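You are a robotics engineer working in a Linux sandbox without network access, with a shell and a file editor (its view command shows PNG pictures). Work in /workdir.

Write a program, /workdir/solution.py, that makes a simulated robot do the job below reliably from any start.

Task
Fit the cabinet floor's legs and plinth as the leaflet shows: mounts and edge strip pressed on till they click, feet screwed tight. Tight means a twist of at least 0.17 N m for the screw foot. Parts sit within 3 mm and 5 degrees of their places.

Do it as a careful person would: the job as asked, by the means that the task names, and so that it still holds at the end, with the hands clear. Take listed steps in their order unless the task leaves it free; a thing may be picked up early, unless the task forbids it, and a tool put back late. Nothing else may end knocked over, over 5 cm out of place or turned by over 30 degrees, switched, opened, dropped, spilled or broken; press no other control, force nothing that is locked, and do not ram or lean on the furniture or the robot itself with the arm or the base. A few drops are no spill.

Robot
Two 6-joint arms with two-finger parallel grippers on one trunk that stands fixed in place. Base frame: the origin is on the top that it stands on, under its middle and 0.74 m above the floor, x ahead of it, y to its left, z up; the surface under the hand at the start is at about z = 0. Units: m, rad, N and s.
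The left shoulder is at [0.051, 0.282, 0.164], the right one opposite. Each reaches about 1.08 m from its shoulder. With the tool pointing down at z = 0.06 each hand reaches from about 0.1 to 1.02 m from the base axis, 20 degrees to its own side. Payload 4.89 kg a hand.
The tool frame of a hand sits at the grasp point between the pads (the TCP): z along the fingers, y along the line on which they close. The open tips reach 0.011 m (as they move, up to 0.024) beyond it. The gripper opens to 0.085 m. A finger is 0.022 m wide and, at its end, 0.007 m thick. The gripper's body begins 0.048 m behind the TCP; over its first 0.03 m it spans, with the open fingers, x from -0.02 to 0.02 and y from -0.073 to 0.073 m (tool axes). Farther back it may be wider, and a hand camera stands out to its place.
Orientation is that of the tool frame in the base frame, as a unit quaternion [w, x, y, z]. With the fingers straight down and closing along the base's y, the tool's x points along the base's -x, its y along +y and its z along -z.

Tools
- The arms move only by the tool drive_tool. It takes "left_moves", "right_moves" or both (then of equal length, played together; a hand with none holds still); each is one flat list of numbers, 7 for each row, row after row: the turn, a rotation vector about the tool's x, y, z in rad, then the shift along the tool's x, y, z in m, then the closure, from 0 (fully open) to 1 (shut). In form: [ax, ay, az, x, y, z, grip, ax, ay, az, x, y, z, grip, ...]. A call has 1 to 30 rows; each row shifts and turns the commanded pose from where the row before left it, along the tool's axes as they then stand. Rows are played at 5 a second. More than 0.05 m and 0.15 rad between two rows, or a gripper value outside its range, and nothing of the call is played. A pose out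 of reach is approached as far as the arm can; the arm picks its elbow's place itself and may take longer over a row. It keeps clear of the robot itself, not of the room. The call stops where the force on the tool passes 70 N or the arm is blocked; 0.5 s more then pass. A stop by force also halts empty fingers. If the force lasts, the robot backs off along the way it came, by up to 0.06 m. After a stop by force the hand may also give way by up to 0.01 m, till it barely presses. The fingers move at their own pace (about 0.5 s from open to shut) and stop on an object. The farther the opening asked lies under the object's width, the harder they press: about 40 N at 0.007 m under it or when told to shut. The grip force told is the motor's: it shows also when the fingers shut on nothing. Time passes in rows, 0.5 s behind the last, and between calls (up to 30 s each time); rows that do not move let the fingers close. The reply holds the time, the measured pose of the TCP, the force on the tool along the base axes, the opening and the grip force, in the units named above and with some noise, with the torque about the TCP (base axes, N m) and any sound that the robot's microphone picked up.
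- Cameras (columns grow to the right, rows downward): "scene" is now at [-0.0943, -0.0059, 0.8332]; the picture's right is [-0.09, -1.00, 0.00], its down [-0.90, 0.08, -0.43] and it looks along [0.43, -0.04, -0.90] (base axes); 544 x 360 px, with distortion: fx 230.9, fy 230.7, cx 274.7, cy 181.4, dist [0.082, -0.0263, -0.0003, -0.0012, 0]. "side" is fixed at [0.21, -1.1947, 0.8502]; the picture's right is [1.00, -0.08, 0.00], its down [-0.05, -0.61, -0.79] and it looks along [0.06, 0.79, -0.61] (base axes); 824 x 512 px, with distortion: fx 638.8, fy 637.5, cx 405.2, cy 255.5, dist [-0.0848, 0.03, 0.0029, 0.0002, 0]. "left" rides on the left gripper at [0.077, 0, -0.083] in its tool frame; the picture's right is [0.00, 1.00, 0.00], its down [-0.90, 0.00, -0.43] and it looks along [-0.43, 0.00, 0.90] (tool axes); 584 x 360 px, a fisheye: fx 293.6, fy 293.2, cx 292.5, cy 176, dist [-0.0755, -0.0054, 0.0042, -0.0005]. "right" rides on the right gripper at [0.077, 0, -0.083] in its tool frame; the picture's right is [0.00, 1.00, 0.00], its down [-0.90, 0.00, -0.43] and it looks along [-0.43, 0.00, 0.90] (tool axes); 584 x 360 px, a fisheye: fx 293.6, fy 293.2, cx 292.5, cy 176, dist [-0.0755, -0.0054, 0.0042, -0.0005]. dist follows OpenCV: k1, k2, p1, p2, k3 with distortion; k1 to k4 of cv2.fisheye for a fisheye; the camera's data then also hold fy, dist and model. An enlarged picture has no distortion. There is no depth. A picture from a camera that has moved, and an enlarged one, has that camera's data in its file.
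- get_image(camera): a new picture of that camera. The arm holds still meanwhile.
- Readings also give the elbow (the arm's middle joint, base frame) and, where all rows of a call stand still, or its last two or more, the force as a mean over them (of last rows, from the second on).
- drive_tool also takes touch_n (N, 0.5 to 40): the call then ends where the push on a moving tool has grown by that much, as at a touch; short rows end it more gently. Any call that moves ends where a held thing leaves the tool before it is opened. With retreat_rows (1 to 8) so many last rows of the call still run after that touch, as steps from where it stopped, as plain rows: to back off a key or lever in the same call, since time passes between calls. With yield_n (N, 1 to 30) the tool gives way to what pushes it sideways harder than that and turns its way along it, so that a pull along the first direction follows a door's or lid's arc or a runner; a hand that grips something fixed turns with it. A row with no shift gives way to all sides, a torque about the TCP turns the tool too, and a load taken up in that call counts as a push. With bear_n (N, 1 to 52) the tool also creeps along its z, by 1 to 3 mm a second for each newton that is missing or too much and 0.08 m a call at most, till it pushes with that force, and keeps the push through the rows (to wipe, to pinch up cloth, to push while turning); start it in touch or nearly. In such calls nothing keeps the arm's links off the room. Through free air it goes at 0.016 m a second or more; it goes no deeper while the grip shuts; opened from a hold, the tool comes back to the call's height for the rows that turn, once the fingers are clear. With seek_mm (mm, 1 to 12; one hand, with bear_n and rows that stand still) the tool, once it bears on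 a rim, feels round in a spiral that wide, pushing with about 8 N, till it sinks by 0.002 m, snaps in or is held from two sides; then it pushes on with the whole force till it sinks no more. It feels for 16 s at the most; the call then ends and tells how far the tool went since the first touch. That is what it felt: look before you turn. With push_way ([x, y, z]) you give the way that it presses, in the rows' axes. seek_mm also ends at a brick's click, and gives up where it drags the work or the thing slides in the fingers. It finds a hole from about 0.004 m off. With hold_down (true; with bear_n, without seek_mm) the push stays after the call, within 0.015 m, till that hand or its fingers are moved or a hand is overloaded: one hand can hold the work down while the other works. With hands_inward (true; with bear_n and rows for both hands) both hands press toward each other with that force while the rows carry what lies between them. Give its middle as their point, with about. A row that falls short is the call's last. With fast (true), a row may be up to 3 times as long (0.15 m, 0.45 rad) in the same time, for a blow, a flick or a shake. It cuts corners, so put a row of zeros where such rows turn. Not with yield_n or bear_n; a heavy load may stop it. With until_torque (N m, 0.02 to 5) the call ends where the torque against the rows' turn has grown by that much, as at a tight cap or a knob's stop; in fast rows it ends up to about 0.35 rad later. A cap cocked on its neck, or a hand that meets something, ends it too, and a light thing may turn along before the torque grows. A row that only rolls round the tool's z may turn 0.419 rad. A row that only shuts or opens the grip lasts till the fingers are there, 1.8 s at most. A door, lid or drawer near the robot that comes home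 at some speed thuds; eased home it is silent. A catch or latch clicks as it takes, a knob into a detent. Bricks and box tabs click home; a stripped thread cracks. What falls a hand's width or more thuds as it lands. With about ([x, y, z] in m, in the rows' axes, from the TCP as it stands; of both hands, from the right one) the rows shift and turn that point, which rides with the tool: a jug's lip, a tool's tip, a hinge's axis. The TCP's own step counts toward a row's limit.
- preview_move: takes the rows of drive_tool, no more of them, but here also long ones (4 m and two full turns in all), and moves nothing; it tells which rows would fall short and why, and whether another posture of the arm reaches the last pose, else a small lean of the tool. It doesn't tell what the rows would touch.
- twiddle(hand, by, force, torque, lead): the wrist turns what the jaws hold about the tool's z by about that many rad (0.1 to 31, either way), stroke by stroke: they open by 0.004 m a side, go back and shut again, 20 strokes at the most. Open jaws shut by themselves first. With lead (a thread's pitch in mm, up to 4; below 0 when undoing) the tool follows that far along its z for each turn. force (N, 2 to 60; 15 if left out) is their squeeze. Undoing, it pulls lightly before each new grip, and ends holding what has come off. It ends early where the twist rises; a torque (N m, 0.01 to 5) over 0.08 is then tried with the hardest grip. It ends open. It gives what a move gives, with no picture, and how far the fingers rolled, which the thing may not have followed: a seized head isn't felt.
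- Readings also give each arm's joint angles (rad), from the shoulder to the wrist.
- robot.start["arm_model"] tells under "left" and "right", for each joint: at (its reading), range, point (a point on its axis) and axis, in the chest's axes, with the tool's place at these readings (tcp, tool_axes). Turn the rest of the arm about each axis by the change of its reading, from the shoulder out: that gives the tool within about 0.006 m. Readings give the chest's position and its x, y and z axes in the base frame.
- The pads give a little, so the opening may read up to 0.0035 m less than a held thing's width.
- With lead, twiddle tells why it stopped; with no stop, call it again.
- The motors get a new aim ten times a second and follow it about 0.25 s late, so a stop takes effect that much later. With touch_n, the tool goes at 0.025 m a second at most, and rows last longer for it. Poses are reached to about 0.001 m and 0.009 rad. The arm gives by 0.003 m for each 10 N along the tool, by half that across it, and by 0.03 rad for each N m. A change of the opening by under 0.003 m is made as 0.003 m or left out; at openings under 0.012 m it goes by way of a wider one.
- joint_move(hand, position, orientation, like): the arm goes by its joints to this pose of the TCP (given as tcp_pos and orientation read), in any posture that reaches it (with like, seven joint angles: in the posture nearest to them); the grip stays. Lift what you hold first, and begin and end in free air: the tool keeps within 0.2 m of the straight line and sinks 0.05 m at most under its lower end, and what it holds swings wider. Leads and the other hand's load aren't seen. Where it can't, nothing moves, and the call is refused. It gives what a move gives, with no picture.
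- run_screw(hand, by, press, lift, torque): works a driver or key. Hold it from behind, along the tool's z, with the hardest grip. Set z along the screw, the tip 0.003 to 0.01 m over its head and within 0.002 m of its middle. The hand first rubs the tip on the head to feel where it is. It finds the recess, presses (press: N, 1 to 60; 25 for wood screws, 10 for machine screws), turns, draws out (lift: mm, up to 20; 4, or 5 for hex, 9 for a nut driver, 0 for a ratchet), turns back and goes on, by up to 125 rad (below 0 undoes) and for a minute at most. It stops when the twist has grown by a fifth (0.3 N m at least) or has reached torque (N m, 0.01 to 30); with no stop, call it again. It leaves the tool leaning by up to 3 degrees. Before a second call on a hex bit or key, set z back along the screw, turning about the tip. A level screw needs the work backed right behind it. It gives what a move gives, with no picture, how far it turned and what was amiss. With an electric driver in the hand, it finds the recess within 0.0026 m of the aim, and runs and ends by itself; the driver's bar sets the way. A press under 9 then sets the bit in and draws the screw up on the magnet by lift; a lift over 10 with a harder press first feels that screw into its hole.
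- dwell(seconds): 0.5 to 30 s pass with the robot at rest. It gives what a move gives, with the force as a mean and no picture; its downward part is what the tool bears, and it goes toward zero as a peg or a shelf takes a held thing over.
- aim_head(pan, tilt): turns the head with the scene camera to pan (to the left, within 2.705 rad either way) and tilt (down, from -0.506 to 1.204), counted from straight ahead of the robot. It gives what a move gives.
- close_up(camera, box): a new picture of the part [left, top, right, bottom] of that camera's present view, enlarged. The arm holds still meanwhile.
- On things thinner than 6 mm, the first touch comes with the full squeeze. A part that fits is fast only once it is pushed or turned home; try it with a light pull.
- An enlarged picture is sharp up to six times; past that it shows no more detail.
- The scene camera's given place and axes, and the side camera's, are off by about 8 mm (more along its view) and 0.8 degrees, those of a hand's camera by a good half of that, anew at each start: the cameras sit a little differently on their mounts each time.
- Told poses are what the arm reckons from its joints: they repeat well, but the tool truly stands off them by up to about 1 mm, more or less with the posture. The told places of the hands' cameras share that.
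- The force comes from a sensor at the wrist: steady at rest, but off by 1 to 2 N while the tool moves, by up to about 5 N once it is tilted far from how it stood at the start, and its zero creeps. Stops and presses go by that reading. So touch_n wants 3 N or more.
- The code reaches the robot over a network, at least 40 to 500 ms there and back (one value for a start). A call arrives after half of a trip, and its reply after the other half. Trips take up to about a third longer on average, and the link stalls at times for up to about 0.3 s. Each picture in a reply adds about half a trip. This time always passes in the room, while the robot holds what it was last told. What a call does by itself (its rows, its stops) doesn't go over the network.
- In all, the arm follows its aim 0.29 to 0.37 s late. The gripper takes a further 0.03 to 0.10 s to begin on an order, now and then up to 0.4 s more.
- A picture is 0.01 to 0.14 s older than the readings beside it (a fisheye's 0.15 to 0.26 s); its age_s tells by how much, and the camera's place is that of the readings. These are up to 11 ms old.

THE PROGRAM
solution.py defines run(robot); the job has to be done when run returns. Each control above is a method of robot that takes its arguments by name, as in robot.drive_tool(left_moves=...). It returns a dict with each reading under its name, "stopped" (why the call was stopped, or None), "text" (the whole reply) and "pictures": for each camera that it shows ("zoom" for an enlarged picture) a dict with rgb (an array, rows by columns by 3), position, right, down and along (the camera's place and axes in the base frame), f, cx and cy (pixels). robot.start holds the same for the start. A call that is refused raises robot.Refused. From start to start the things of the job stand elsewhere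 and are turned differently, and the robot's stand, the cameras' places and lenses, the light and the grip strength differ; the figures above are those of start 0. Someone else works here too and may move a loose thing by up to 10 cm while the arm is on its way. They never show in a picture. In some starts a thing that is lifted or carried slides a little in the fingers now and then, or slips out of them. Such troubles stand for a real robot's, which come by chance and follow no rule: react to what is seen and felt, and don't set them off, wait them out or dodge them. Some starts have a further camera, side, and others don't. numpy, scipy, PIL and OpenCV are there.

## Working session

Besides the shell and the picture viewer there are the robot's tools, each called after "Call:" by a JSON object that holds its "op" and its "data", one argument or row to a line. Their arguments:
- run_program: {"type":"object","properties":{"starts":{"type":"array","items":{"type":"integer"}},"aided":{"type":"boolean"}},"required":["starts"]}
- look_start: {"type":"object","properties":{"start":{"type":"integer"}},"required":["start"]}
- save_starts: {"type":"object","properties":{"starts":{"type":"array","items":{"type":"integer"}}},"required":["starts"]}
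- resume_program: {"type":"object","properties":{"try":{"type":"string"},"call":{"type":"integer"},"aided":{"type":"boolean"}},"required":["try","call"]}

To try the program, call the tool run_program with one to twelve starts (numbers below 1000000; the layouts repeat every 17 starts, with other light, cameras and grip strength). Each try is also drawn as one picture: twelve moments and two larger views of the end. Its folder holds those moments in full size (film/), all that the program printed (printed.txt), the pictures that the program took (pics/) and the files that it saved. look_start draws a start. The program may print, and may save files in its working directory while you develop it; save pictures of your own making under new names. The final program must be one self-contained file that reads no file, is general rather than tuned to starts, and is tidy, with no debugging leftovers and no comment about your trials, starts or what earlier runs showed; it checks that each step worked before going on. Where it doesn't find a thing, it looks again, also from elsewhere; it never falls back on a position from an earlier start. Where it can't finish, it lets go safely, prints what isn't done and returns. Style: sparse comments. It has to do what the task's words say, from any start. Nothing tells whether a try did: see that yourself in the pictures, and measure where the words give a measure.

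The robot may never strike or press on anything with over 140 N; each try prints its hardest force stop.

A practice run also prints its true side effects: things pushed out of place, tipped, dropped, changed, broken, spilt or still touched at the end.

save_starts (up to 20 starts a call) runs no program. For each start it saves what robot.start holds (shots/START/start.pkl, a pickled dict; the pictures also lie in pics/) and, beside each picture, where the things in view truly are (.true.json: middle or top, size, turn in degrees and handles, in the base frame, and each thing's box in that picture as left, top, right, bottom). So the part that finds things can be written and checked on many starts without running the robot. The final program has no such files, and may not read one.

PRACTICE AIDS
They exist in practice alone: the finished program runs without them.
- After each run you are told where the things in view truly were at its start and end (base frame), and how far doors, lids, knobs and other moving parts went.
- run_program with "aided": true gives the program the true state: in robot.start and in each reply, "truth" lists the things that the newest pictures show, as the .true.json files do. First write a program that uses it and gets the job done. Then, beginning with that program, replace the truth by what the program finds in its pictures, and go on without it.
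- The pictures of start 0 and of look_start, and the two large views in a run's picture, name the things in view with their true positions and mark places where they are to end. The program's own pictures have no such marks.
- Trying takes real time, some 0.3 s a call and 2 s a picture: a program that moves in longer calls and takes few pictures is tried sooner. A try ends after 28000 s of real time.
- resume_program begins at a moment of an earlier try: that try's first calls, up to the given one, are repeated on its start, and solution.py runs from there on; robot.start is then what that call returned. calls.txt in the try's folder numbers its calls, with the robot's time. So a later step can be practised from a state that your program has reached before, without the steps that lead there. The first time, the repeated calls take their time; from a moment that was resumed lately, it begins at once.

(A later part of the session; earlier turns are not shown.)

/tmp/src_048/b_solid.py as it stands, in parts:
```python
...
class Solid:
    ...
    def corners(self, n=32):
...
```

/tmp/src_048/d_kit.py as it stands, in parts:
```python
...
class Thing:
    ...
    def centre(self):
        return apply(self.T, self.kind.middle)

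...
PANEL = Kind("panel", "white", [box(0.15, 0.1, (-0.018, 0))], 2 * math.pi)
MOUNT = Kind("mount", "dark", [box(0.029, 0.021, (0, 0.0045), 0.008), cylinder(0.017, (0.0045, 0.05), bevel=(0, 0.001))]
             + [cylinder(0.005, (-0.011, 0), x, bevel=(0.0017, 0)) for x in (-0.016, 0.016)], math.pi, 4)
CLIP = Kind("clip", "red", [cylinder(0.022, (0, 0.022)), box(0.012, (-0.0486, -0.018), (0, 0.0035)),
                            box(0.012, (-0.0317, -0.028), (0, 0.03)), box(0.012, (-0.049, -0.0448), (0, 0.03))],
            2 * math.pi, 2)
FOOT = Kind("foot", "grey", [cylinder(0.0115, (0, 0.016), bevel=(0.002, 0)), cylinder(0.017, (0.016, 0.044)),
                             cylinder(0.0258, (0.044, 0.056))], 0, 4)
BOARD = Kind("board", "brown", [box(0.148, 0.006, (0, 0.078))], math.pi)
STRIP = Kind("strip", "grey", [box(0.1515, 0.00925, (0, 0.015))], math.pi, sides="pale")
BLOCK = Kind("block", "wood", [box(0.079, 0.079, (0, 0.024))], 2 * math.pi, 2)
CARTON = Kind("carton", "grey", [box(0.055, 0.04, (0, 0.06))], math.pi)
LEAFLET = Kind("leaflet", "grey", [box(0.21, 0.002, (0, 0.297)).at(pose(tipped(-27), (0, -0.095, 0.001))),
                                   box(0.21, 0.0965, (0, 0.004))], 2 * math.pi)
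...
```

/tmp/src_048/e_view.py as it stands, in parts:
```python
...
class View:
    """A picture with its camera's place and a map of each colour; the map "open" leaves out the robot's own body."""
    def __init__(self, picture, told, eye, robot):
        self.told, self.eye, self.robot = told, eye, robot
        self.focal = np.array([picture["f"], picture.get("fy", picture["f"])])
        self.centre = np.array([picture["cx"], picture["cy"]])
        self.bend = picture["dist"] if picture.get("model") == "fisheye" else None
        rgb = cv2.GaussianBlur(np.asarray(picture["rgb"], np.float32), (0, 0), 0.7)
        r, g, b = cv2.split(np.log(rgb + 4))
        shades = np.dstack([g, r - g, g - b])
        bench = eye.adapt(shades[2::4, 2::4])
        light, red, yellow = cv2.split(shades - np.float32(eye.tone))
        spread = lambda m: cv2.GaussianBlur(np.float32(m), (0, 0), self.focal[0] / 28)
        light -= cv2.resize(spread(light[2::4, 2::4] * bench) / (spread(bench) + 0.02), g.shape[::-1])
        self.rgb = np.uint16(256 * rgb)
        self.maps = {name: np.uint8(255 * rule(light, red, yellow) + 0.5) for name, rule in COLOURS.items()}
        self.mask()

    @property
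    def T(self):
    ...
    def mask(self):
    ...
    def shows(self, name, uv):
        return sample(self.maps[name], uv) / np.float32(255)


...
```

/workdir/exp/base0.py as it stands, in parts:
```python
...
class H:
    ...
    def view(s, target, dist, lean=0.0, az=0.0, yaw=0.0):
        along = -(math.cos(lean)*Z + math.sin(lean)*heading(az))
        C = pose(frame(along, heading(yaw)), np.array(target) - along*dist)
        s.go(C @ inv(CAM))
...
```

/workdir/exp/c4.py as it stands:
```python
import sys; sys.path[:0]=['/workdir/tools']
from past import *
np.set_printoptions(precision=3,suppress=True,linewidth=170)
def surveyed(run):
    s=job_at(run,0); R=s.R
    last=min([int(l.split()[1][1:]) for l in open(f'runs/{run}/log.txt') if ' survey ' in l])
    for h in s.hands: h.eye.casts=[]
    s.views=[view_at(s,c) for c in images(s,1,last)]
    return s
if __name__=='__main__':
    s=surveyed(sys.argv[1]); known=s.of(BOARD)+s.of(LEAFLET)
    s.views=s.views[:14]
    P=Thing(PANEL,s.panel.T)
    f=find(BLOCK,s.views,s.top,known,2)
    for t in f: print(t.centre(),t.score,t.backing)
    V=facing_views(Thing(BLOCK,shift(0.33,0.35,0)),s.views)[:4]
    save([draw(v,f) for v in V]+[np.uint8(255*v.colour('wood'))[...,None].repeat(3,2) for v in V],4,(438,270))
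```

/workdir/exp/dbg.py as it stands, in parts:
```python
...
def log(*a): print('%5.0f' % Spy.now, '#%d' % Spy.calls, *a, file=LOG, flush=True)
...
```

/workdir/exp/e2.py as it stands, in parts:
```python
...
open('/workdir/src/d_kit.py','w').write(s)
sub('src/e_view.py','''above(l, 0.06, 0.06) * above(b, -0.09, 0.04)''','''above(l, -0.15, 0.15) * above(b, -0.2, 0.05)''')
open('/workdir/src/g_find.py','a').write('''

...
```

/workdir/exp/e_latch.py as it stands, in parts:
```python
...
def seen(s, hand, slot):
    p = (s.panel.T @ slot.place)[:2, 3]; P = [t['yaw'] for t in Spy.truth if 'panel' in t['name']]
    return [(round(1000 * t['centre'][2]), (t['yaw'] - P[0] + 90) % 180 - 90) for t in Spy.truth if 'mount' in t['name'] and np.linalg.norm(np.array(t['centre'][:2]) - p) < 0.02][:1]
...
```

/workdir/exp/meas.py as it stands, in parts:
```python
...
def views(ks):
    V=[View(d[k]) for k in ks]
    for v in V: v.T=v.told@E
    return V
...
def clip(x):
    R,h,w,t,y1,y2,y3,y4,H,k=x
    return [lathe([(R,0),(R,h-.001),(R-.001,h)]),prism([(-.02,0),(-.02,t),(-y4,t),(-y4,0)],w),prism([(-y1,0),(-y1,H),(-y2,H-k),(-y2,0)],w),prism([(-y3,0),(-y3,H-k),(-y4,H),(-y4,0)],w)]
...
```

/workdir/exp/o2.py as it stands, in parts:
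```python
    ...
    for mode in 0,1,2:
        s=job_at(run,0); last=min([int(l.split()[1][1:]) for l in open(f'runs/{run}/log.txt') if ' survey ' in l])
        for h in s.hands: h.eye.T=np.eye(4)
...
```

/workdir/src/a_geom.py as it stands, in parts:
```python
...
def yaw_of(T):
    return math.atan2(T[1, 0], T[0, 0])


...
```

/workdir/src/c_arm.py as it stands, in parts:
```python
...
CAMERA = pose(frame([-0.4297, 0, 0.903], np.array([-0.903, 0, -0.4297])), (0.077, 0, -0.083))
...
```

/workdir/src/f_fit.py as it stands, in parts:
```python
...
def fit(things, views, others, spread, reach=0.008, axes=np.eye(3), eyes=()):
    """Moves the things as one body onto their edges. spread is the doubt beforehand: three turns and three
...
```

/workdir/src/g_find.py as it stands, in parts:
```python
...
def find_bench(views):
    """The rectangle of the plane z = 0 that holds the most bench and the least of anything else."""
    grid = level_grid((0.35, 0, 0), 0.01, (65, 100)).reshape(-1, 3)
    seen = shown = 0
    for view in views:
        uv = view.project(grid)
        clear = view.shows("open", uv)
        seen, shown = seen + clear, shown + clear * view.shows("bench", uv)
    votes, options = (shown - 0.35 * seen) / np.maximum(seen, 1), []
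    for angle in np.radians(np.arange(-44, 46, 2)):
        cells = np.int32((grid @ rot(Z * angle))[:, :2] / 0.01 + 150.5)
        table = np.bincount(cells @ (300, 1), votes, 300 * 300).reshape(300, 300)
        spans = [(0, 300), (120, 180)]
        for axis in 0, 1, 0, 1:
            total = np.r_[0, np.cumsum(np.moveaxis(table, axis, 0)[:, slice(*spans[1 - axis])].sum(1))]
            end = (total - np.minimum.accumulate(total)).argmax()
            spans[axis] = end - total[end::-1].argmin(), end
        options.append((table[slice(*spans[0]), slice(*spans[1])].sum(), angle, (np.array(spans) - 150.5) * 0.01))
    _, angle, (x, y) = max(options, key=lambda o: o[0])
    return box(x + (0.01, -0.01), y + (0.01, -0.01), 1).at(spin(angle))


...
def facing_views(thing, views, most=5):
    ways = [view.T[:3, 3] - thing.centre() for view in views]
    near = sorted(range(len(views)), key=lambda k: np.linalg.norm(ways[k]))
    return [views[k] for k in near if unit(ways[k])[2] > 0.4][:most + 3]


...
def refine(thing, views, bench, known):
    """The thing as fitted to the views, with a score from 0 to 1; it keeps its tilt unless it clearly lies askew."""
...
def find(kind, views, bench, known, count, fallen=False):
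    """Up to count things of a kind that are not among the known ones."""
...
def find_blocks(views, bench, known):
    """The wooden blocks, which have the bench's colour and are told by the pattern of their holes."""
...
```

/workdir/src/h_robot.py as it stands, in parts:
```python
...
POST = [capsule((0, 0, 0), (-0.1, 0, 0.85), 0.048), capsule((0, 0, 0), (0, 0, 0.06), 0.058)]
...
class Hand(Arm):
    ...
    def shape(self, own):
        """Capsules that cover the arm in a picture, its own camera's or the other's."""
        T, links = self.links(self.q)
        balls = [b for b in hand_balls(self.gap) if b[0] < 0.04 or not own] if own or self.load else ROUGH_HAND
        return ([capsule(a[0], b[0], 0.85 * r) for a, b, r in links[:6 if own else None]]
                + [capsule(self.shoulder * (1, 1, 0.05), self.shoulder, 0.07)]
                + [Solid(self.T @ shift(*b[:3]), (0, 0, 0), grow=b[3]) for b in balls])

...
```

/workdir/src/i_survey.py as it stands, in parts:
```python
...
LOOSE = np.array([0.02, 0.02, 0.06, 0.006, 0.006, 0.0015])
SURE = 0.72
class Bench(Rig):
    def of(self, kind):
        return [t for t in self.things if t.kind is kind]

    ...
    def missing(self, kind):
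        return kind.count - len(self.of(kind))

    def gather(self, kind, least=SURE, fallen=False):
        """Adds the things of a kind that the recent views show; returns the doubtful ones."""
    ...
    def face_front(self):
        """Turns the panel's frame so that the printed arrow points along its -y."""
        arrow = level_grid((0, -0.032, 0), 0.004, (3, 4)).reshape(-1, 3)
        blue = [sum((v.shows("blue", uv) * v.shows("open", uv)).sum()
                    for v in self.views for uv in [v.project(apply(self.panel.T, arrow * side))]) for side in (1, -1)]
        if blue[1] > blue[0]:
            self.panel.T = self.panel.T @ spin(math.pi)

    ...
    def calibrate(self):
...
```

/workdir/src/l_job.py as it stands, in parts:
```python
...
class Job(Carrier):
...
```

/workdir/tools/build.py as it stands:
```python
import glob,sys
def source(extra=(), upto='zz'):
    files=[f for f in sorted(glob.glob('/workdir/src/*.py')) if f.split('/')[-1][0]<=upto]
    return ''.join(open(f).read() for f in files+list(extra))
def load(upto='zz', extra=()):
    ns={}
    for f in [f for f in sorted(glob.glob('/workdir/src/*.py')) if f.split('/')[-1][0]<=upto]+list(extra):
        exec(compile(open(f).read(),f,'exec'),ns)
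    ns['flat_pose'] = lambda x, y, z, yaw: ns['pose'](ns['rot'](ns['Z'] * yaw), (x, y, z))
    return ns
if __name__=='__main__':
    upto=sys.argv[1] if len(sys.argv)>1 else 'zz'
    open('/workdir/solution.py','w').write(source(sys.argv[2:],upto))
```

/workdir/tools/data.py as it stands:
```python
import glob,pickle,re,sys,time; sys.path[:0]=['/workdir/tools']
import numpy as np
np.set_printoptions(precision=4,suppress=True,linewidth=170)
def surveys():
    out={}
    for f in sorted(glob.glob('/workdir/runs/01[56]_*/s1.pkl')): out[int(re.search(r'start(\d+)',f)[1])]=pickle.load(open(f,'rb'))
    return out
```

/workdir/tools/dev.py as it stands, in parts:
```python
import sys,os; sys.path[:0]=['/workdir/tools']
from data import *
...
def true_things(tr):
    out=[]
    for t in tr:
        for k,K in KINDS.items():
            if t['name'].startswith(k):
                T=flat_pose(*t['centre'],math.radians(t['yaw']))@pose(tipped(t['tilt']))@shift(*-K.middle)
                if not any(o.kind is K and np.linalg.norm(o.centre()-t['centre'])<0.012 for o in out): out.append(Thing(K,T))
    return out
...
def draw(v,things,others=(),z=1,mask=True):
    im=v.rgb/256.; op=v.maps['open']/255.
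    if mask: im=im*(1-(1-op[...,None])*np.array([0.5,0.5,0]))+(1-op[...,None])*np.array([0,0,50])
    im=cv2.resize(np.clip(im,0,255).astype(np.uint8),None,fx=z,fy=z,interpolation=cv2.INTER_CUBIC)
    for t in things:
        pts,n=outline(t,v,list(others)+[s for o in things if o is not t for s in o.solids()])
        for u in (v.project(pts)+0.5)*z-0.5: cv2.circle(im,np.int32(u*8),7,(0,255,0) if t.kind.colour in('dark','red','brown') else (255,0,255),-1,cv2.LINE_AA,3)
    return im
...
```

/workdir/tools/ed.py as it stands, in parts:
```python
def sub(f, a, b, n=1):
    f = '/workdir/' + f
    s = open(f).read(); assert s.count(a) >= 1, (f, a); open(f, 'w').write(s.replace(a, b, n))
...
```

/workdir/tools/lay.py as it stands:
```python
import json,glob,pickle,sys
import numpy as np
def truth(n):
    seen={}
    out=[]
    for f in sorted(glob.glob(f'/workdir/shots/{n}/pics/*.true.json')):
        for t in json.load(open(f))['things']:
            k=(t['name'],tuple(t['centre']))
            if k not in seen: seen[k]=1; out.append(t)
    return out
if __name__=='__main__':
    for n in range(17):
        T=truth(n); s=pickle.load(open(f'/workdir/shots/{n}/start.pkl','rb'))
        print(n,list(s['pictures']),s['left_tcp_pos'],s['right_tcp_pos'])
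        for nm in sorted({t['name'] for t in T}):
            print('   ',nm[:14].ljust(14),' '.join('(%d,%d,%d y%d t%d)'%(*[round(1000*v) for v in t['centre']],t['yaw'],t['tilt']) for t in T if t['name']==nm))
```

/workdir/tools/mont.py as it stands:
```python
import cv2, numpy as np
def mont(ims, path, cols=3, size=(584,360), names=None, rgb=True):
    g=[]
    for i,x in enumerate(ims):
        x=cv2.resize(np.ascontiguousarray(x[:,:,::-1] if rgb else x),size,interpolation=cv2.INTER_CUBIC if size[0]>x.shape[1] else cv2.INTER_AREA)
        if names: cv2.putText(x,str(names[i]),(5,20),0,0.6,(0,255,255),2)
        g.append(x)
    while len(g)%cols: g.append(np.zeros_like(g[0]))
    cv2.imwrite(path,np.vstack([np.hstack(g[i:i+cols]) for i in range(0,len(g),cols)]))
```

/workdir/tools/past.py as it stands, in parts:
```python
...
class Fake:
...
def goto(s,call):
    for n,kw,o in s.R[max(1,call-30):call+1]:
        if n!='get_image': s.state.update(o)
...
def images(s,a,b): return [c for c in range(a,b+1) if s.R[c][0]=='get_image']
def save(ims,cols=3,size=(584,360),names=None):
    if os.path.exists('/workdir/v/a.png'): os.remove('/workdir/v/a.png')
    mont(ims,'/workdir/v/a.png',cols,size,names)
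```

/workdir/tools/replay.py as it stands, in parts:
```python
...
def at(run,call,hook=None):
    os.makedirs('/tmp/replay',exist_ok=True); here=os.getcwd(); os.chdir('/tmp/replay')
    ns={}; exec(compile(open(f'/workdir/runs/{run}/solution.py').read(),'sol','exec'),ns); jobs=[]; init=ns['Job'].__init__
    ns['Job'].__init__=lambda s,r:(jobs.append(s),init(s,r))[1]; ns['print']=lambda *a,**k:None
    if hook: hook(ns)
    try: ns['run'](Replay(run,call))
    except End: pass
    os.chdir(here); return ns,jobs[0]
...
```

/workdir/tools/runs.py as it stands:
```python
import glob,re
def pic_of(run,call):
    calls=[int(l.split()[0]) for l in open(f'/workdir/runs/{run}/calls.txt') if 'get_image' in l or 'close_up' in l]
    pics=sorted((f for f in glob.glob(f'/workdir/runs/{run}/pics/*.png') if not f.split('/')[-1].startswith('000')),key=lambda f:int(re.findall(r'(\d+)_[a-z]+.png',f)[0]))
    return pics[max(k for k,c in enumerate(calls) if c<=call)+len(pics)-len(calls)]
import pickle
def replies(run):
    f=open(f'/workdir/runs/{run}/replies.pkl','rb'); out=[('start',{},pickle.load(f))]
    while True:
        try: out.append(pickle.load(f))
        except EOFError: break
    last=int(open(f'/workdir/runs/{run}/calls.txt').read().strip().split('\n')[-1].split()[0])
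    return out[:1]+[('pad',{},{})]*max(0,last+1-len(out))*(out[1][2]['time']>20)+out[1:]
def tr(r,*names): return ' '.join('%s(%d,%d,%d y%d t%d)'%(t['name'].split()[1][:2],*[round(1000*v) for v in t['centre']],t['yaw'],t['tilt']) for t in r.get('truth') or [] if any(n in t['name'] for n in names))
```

View /workdir/v/b.png

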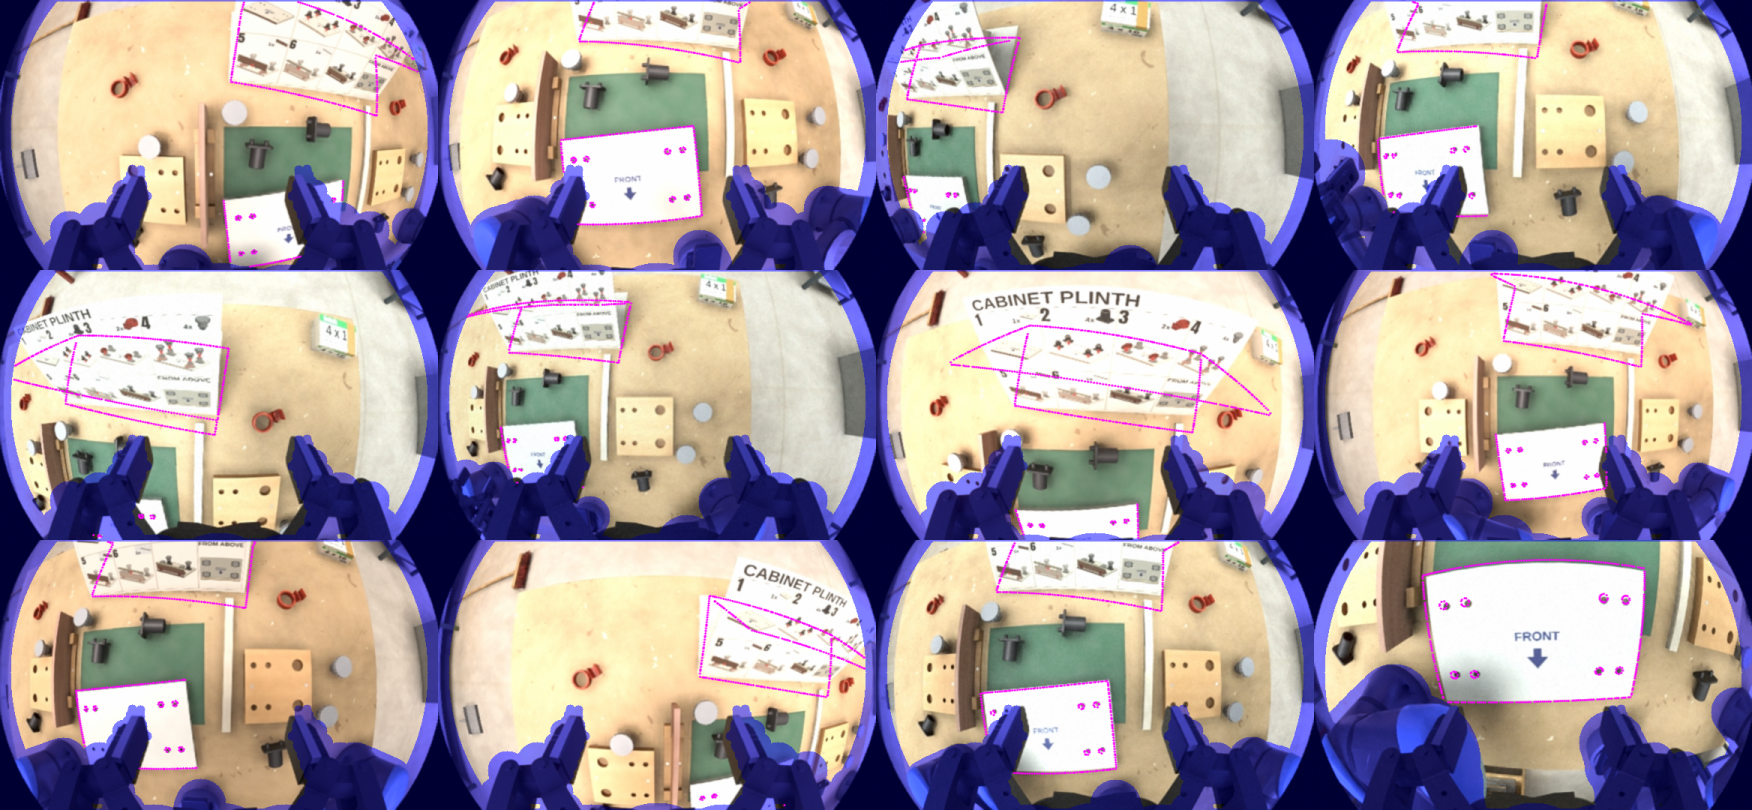

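View /workdir/v/a.png

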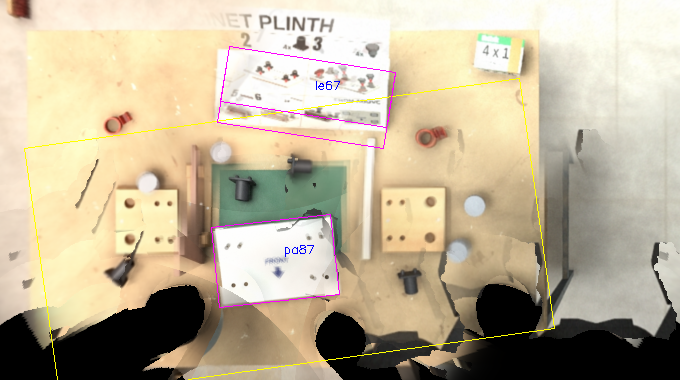

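```bash
cd /workdir && cat > exp/r2.py <<'E'
import sys; sys.path[:0]=['/workdir/tools']
from replay import *
import dev
run,call=sys.argv[1],int(sys.argv[2])
ns,job=at(run,call)
for h in job.hands: print(h.side,h.eye.tone,np.array(h.eye.casts))
ims=[]
for k in 0,1,3,7:
    v=job.views[k]; ims+=[np.uint8(v.rgb/256)]+[v.maps[n][...,None].repeat(3,2) for n in('bench','brown','grey')]
    print(k,np.quantile((v.rgb/256).reshape(-1,3),[0.25,0.5,0.75,0.9],axis=0).round())
dev.mont(ims,'/workdir/v/a.png',4,(400,246))
E
OMP_NUM_THREADS=1 python exp/r2.py 049_start87 28; ls shots | wc -l; ls shots/5000/pics
```

```text
left [5.3383 0.1667 0.263 ] [[5.2331 0.1916 0.2657]
 [5.2496 0.1902 0.2704]
 [5.2855 0.1294 0.1747]
 [5.2493 0.1908 0.2639]
 [5.1522 0.1903 0.2718]
 [5.2523 0.1925 0.2604]]
right [5.3467 0.1125 0.2368] [[5.3293 0.1115 0.233 ]
 [5.2398 0.1171 0.2428]
 [5.317  0.1146 0.2351]
 [5.2963 0.1109 0.2332]
 [5.2487 0.1158 0.2391]]
0 [[121. 127. 102.]
 [235. 205. 167.]
 [254. 232. 186.]
 [255. 251. 237.]]
1 [[135. 134. 112.]
 [232. 198. 156.]
 [254. 250. 200.]
 [255. 255. 253.]]
3 [[119. 113.  96.]
 [214. 195. 158.]
 [253. 242. 205.]
 [254. 254. 245.]]
7 [[123. 126. 106.]
 [240. 210. 171.]
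 [255. 242. 202.]
 [255. 254. 252.]]
77
000_left.json
000_left.png
000_left.true.json
000_right.json
000_right.png
000_right.true.json
000_scene.json
000_scene.png
000_scene.true.json
000_side.json
000_side.png
000_side.true.json
```

View /workdir/v/a.png

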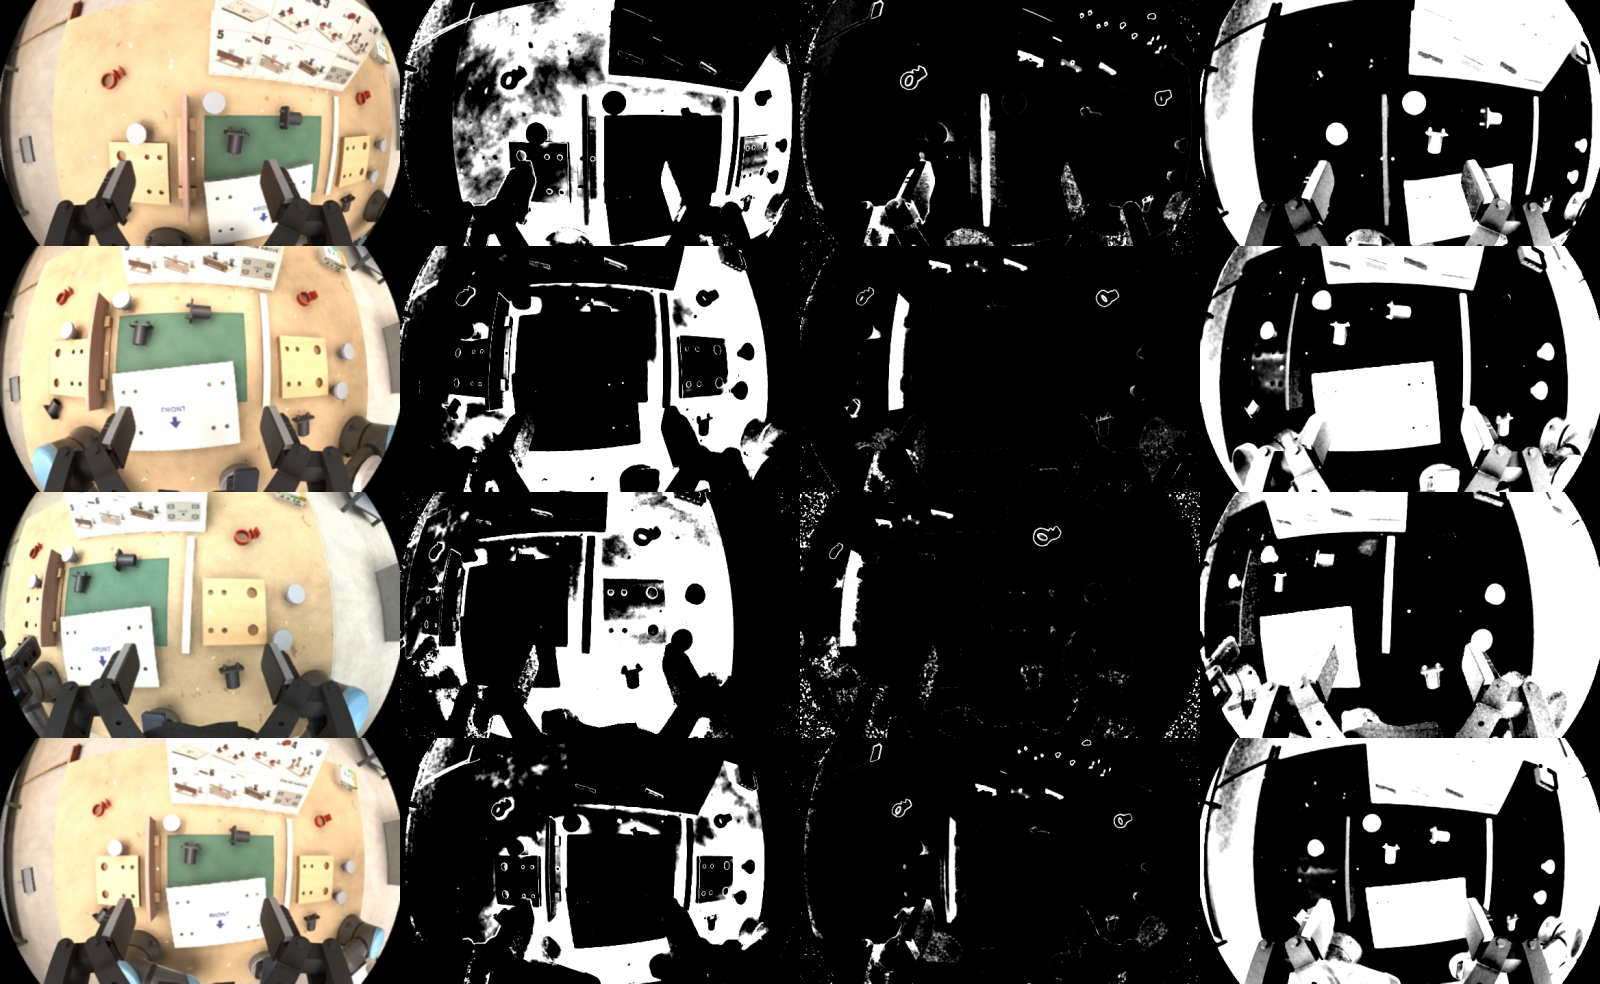

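```bash
cd /workdir && cat > exp/r3.py <<'E'
import glob,cv2,numpy as np,re
rows=[]
for d in sorted(glob.glob('shots/*'))+sorted(glob.glob('runs/04[1-9]_*')):
    o=[]
    for c in 'left','right':
        im=cv2.imread(f'{d}/pics/000_{c}.png')
        if im is None: continue
        im=cv2.GaussianBlur(im,(0,0),1.0)[:250].astype(int); b,g,r=im.transpose(2,0,1)
        warm=(g-b>22)&(r>g-3)&(g>110)
        o.append((round(((r>=250)&warm).sum()/max(warm.sum(),1),2),round(((g>=250)&warm).sum()/max(warm.sum(),1),2),int(np.median(g[warm])) if warm.any() else 0))
    rows.append((max(x[0] for x in o),d,o))
rows.sort(reverse=True)
for r in rows[:14]: print(r[1],[tuple(map(float,x)) for x in r[2]])
print(len(rows), np.quantile([x[2] for r in rows for x in r[2]],[0,0.02,0.1,0.5,0.9,0.98,1]))
E
python exp/r3.py; cat exp/m2.py; ls -d runs/04[1-9]_* | wc -l; du -sh runs; df -h /workdir | tail -1
```

```text
"""memory and results of the survey's perception, on the views of a past run"""
import sys,resource,time; sys.path[:0]=['/workdir/tools','/workdir/exp']
from c4 import *
print('start',rss()); t=time.process_time()
s=surveyed(sys.argv[1]); print('views',len(s.views),rss(),'%.1f'%(time.process_time()-t))
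old=s.things; s.things=[]
for k in PANEL,BOARD,LEAFLET: s.gather(k,0.62); print(k.name,rss(),'%.1f'%(time.process_time()-t))
s.things+=find_blocks(s.views,s.top,s.things); print('blocks',rss(),'%.1f'%(time.process_time()-t))
for k,least in (MOUNT, SURE), (STRIP, SURE), (CLIP, SURE), (FOOT, SURE), (CARTON, 0.5): s.gather(k,least); print(k.name,rss(),'%.1f'%(time.process_time()-t))
print(' '.join('%s%d(%d,%d,%d)'%(t.kind.name[:2],100*t.score,*(1000*t.centre())) for t in s.things))
print([l for l in open(f'runs/{sys.argv[1]}/log.txt') if ' survey ' in l])
57
8.5G	runs
/dev/vda        252G   11G   71G  14% /[ WARN:0@1.667] global loadsave.cpp:275 findDecoder imread_('runs/042_start44/pics/000_left.png'): can't open/read file: check file path/integrity
[ WARN:0@1.667] global loadsave.cpp:275 findDecoder imread_('runs/042_start44/pics/000_right.png'): can't open/read file: check file path/integrity
Traceback (most recent call last):
  File "/workdir/exp/r3.py", line 11, in <module>
    rows.append((max(x[0] for x in o),d,o))
                 ~~~^^^^^^^^^^^^^^^^^
ValueError: max() iterable argument is empty
```

```bash
cd /workdir && sed -i 's/    rows.append((max/    if o: rows.append((max/' exp/r3.py && python exp/r3.py 2>/dev/null
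```

```text
shots/15 [(0.0, 0.0, 170.0), (0.81, 0.51, 250.0)]
shots/5052 [(0.0, 0.0, 179.0), (0.8, 0.08, 235.0)]
shots/5025 [(0.57, 0.23, 233.0), (0.0, 0.0, 176.0)]
shots/5013 [(0.5, 0.0, 224.0), (0.03, 0.0, 189.0)]
shots/5012 [(0.48, 0.06, 219.0), (0.0, 0.0, 191.0)]
shots/5022 [(0.02, 0.0, 183.0), (0.45, 0.0, 212.0)]
shots/5057 [(0.13, 0.0, 197.0), (0.43, 0.1, 225.0)]
runs/041_start53 [(0.0, 0.0, 178.0), (0.34, 0.01, 221.0)]
runs/049_start87 [(0.23, 0.0, 190.0), (0.3, 0.03, 202.0)]
shots/16 [(0.28, 0.0, 200.0), (0.0, 0.0, 169.0)]
shots/5030 [(0.25, 0.0, 206.0), (0.0, 0.0, 193.0)]
shots/5021 [(0.23, 0.0, 216.0), (0.0, 0.0, 193.0)]
runs/046_start73 [(0.0, 0.0, 183.0), (0.22, 0.0, 193.0)]
runs/049_start78 [(0.0, 0.0, 137.0), (0.21, 0.0, 197.0)]
131 [116.   137.   151.1  172.   197.   220.56 250.  ]
```

```bash
cd /workdir && cat > exp/r4.py <<'E'
import glob,cv2,numpy as np,re,sys
sys.path[:0]=['tools']; from mont import mont
rows=[];seen=set()
for d in sorted(glob.glob('runs/0[2-4][0-9]_*'),reverse=True):
    n=d.split('start')[1]; fs=sorted((f for f in glob.glob(d+'/pics/*.png') if '/000' not in f),key=lambda f:int(re.findall(r'(\d+)_[a-z]+.png',f)[0]))[:16]
    if n in seen or len(fs)<16 or not glob.glob(d+'/pics/000_left.png'): continue
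    seen.add(n); o=[]
    for f in fs:
        im=cv2.GaussianBlur(cv2.imread(f),(0,0),1.0)[:250].astype(int); b,g,r=im.transpose(2,0,1)
        warm=(g-b>22)&(r>g-3)&(g>90)
        o.append((((r>=250)&warm).sum()/max(warm.sum(),1),((g>=250)&warm).sum()/max(warm.sum(),1),np.median(g[warm]) if warm.any() else 0))
    rows.append((np.mean(o,0),d,np.max(o,0),fs[int(np.argmax(np.array(o)[:,0]))]))
rows.sort(key=lambda r:-r[0][0])
for r in rows[:8]: print(r[1],r[0].round(2),r[2].round(2))
print(len(rows),sorted(int(r[0][2]) for r in rows))
mont([cv2.imread(f)[...,::-1] for f in ['shots/15/pics/000_right.png','shots/5052/pics/000_right.png','shots/5025/pics/000_left.png']+[r[3] for r in rows[:6]]],'v/a.png',3,(438,270))
E
python exp/r4.py
```

```text
runs/046_start73 [5.00e-01 1.60e-01 2.25e+02] [  0.86   0.56 252.  ]
runs/049_start87 [4.2000e-01 8.0000e-02 2.1075e+02] [  0.81   0.28 237.  ]
runs/037_start43 [3.8000e-01 1.2000e-01 2.1375e+02] [  0.69   0.36 242.  ]
runs/045_start56 [2.8000e-01 1.0000e-02 2.0256e+02] [6.30e-01 1.70e-01 2.25e+02]
runs/049_start77 [2.8000e-01 1.2000e-01 2.1006e+02] [  0.94   0.8  254.  ]
runs/041_start53 [2.7000e-01 3.0000e-02 1.9531e+02] [  0.76   0.33 243.  ]
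runs/036_start15 [2.6000e-01 1.1000e-01 1.9519e+02] [  0.83   0.62 254.  ]
runs/046_start70 [2.5000e-01 2.0000e-02 1.9212e+02] [8.20e-01 8.00e-02 2.39e+02]
75 [144, 157, 159, 160, 160, 160, 161, 163, 165, 166, 166, 167, 168, 169, 170, 170, 170, 170, 171, 172, 172, 174, 174, 174, 174, 174, 174, 174, 175, 176, 177, 177, 178, 178, 178, 178, 179, 181, 181, 181, 182, 182, 183, 183, 184, 184, 184, 184, 185, 185, 185, 187, 188, 188, 189, 189, 190, 190, 191, 192, 193, 193, 195, 195, 195, 196, 196, 198, 201, 201, 202, 210, 210, 213, 225]
```

View /workdir/v/a.png

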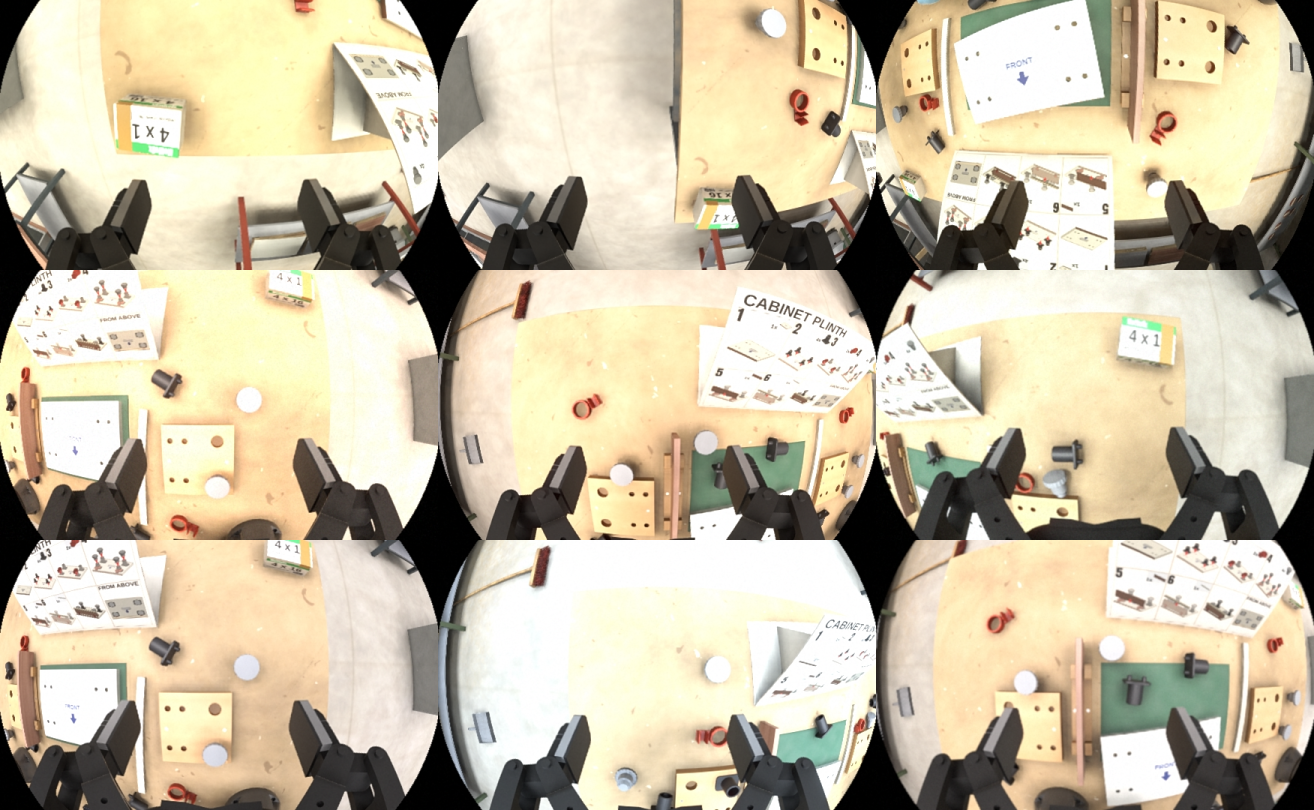

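```bash
cd /workdir && cat > exp/r5.py <<'E'
"""survey perception on a past run's pictures, with a gain: r5.py GAIN RUN..."""
import sys,time; sys.path[:0]=['/workdir/tools','/workdir/exp']
from past import *
import past
np.set_printoptions(precision=3,suppress=True,linewidth=170)
def views(run,gain):
    R=replies(run); s=Job(Fake(R)); s.R,s.run=R,run
    last=min([int(l.split()[1][1:]) for l in open(f'runs/{run}/log.txt') if ' survey ' in l]); V=[]; tr=[]
    for c in images(s,1,last):
        goto(s,c); n,kw,o=R[c]; h=s.hands[kw['camera']=='right']; p=dict(o['pictures'][h.side]); tr+=o.get('truth') or []
        p['rgb']=np.uint8(np.clip(cv2.imread(pic_of(run,c))[:,:,::-1]*gain,0,255))
        V.append(View(p,h.T@CAMERA,h.eye,POST+h.shape(True)+h.other.shape(False)))
    return s,V,tr
def box_of(b): c=b.corners(); return '%d[%.2f,%.2f %.2f,%.2f]'%(math.degrees(yaw_of(b.T)),c[:,0].min(),c[:,0].max(),c[:,1].min(),c[:,1].max())
def one(run,gain):
    s,V,tr=views(run,gain); W=true_things(tr[::-1]); out=[]
    for n,least in (4,0.8),(8,0.8),(11,0.62):
        s.views=V[:n]; s.top=find_bench(s.views)
        for k in PANEL,BOARD,LEAFLET: s.gather(k,least if k is LEAFLET else 0.62)
        if len(s.things)==3: break
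    out.append('n%d %s'%(n,box_of(s.top)))
    if not s.of(PANEL): print(run,gain,out,'NO PANEL'); return
    s.views=V; s.panel=s.of(PANEL)[0]; s.face_front(); s.calibrate(); out.append(box_of(s.top))
    s.things+=find_blocks(s.views,s.top,s.things)
    for k,least in (MOUNT,SURE),(STRIP,SURE),(CLIP,SURE),(FOOT,SURE),(CARTON,0.5): s.gather(k,least)
    for k in PANEL,BOARD,LEAFLET,BLOCK,MOUNT,STRIP,CLIP,FOOT,CARTON:
        T=s.of(k); e=[min([np.linalg.norm(t.centre()-w.centre()) for w in W if w.kind is k],default=0) for t in T]
        out.append('%s%s%s'%(k.name[:2],('%d'%(100*min(t.score for t in T)) if T else '')+'!'*s.missing(k),' ERR%d'%(1000*max(e)) if e and max(e)>0.004 else ''))
        if k is LEAFLET and T: out[-1]+='y%d'%math.degrees(yaw_of(T[0].T))
    print(run[4:],gain,' '.join(out),flush=True)
if __name__=='__main__':
    for run in sys.argv[2:]: one(run,float(sys.argv[1]))
E
export OMP_NUM_THREADS=1; (python exp/r5.py 1 049_start87 046_start73 037_start43 049_start77 045_start56 > /tmp/o1 2>&1 &  python exp/r5.py 1.15 046_start73 049_start77 041_start53 046_start70 045_start56 > /tmp/o2 2>&1; wait); cat /tmp/o1 /tmp/o2
```

```text
start87 1.0 n11 8[-0.14,0.65 -0.54,0.79] 0[-0.08,0.68 -0.49,0.77] pa87 bo! le67y81 bl55 mo75 ERR19 st79 cl72! fo82 ca!
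start73 1.0 n11 0[-0.10,0.54 -0.58,0.69] 0[-0.08,0.53 -0.58,0.69] pa88 bo77 le! bl74 mo83 st78 cl83 fo79 ERR4 ca!
start43 1.0 n8 2[-0.05,0.71 -0.66,0.65] 0[-0.08,0.78 -0.65,0.65] pa85 bo77 le85y95 bl75 mo84 st82 cl72 fo80 ca75
start77 1.0 n4 0[-0.08,0.77 -0.64,0.64] 0[-0.08,0.78 -0.65,0.65] pa89 bo82 le94y-84 bl79 mo80 st81 cl72 fo84 ca67
Traceback (most recent call last):
  File "/workdir/exp/r5.py", line 32, in <module>
    for run in sys.argv[2:]: one(run,float(sys.argv[1]))
                             ~~~^^^^^^^^^^^^^^^^^^^^^^^^
  File "/workdir/exp/r5.py", line 16, in one
    s,V,tr=views(run,gain); W=true_things(tr[::-1]); out=[]
           ~~~~~^^^^^^^^^^
  File "/workdir/exp/r5.py", line 7, in views
    R=replies(run); s=Job(Fake(R)); s.R,s.run=R,run
  File "/workdir/tools/runs.py", line 12, in replies
    last=int(open(f'/workdir/runs/{run}/calls.txt').read().strip().split('\n')[-1].split()[0])
             ~~~~^^^^^^^^^^^^^^^^^^^^^^^^^^^^^^^^^^
FileNotFoundError: [Errno 2] No such file or directory: '/workdir/runs/045_start56/calls.txt'
046_start73 1.15 ['n11 0[-0.11,0.21 -0.52,0.53]'] NO PANEL
start77 1.15 n4 0[-0.10,0.69 -0.62,0.64] 0[-0.08,0.69 -0.64,0.65] pa80 bo78 le85y-85 bl81 mo75 st82 cl76! ERR4 fo82 ca!
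start53 1.15 n11 10[-0.26,0.33 -0.53,0.70] 10[-0.27,0.33 -0.54,0.70] pa90 bo! le! bl!! mo85!!! st! cl!! fo73!! ca84
start70 1.15 n11 10[-0.25,0.33 -0.53,0.65] 4[-0.15,0.24 -0.51,0.65] pa69 bo! le! bl!! mo82!!! st73 ERR456 cl!! fo84!!! ca!
Traceback (most recent call last):
  File "/workdir/exp/r5.py", line 32, in <module>
    for run in sys.argv[2:]: one(run,float(sys.argv[1]))
                             ~~~^^^^^^^^^^^^^^^^^^^^^^^^
  File "/workdir/exp/r5.py", line 16, in one
    s,V,tr=views(run,gain); W=true_things(tr[::-1]); out=[]
           ~~~~~^^^^^^^^^^
  File "/workdir/exp/r5.py", line 7, in views
    R=replies(run); s=Job(Fake(R)); s.R,s.run=R,run
  File "/workdir/tools/runs.py", line 12, in replies
    last=int(open(f'/workdir/runs/{run}/calls.txt').read().strip().split('\n')[-1].split()[0])
             ~~~~^^^^^^^^^^^^^^^^^^^^^^^^^^^^^^^^^^
FileNotFoundError: [Errno 2] No such file or directory: '/workdir/runs/045_start56/calls.txt'
```

```bash
cd /workdir && python - <<'E'
import sys; sys.path.insert(0,'tools')
from ed import *
sub('src/e_view.py','''        spread = lambda m:''','''        glare = (rgb[..., 0] > 246) & (yellow > -0.1) & (red < 0)
        red[glare], bench = 0, bench | glare[2::4, 2::4]
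        spread = lambda m:''')
sub('src/e_view.py','''        self.mask()

    @property''','''        self.maps["unclipped"] = np.uint8(255 * (rgb[..., 1] < 250))
        self.mask()

    @property''')
sub('src/g_find.py','''        clear = view.shows("open", uv)
        seen, shown = seen + clear, shown + clear * view.shows("bench", uv)
''','''        bench = view.shows("bench", uv)
        clear = view.shows("open", uv) * np.maximum(view.shows("unclipped", uv), bench)
        seen, shown = seen + clear, shown + clear * bench
''')
E
export OMP_NUM_THREADS=1; (python exp/r5.py 1 049_start87 046_start73 037_start43 049_start77  > /tmp/o1 2>&1 &  python exp/r5.py 1.15 046_start73 049_start77 041_start53 046_start70 049_start87 > /tmp/o2 2>&1; wait); cat /tmp/o1 /tmp/o2
```

```text
start87 1.0 n4 0[-0.08,0.78 -0.48,0.79] 0[-0.08,0.79 -0.49,0.80] pa82 bo62 le93y-93 bl91 mo76 ERR27 st79 cl73! fo82 ca69
start73 1.0 n4 0[-0.04,0.80 -0.59,0.69] 0[-0.08,0.78 -0.59,0.70] pa89 bo76 le92y-91 bl68 mo84 st78 cl82 fo80 ERR4 ca72
start43 1.0 n4 0[0.01,0.78 -0.65,0.62] 0[-0.08,0.79 -0.65,0.65] pa84 bo73 le94y-84 bl75 mo84 st82 cl72 fo81 ca71
start77 1.0 n4 0[-0.08,0.78 -0.64,0.64] 0[-0.08,0.78 -0.65,0.65] pa89 bo82 le94y-84 bl79 mo80 st81 cl72 fo84 ca67
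start73 1.15 n4 0[-0.04,0.80 -0.59,0.69] 0[-0.08,0.78 -0.59,0.70] pa88 bo70 ERR4 le87y-91 bl58 mo72 st78 cl73 fo78 ca74
start77 1.15 n4 28[-0.50,1.51 -0.84,1.11] 0[-0.08,0.79 -0.65,0.65] pa81 bo78 le88y-85 bl81 mo77 st82 cl76! ERR4 fo81 ca66
start53 1.15 n4 0[-0.08,0.80 -0.53,0.81] 0[-0.08,0.79 -0.49,0.80] pa88 bo65 le91y-93 bl82 mo75 st82 cl74! fo82 ca66
start70 1.15 n4 0[-0.04,0.80 -0.48,0.81] 0[-0.08,0.79 -0.49,0.80] pa90 bo65 le92y-93 bl80 mo74 ERR6 st79 cl72 fo74 ca62
start87 1.15 n11 0[-0.08,0.78 -0.48,0.78] 0[-0.08,0.78 -0.49,0.79] pa81 bo63 ERR4 le88y-92 bl78 mo73 ERR28 st81 cl72! fo79 ca77
```

```bash
cd /workdir && cat > exp/r6.py <<'E'
import sys; sys.path[:0]=['/workdir/tools','/workdir/exp']
from r5 import *
s,V,tr=views(sys.argv[1],float(sys.argv[2])); W=true_things(tr[::-1])
s.views=V[:11]; s.top=find_bench(s.views)
for k in PANEL,BOARD,LEAFLET: s.gather(k,0.55)
s.views=V; s.panel=s.of(PANEL)[0]; s.face_front(); s.calibrate(); s.things+=find_blocks(s.views,s.top,s.things)
for k in MOUNT,STRIP,CLIP:
    for t in find(k,s.views,s.top,s.things,k.count):
        w=min((w for w in W if w.kind is k),key=lambda w:np.linalg.norm(w.centre()-t.centre())); print(k.name,t.centre(),round(t.score,2),t.centre()-w.centre())
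        if t.score>SURE: s.things.append(t)
print([w.centre() for w in W if w.kind is MOUNT])
B=s.of(BOARD)[0]; F=facing_views(B,V[:11])[:4]
t=refine(B,F,s.top,s.of(PANEL)); print(t.score,t.backing, fit([t],F,[],LOOSE))
save([draw(v,[B],z=1) for v in F]+[v.maps['brown'][...,None].repeat(3,2) for v in F],4,(438,270))
E
OMP_NUM_THREADS=1 python exp/r6.py 049_start87 1
```

```text
mount [ 0.145 -0.176  0.02 ] 0.89 [ 0. -0. -0.]
mount [0.438 0.101 0.023] 0.81 [-0.    -0.001  0.   ]
mount [0.386 0.245 0.024] 0.78 [-0.001  0.     0.001]
mount [0.173 0.533 0.03 ] 0.76 [-0.001 -0.016  0.01 ]
strip [ 0.352 -0.07   0.008] 0.79 [ 0.001  0.    -0.   ]
clip [ 0.511 -0.227  0.013] 0.74 [ 0.001 -0.001 -0.002]
clip [0.547 0.556 0.014] 0.7 [ 0.001 -0.001 -0.001]
clip [0.568 0.527 0.019] 0.36 [ 0.022 -0.03   0.004]
[array([0.438, 0.102, 0.023]), array([0.174, 0.549, 0.02 ]), array([ 0.145, -0.176,  0.02 ]), array([0.387, 0.245, 0.023])]
0.7396107506966163 0.7092198581560284 [[136. 101.]
 [ 95.  90.]
 [134.  59.]
 [133. 111.]]
```

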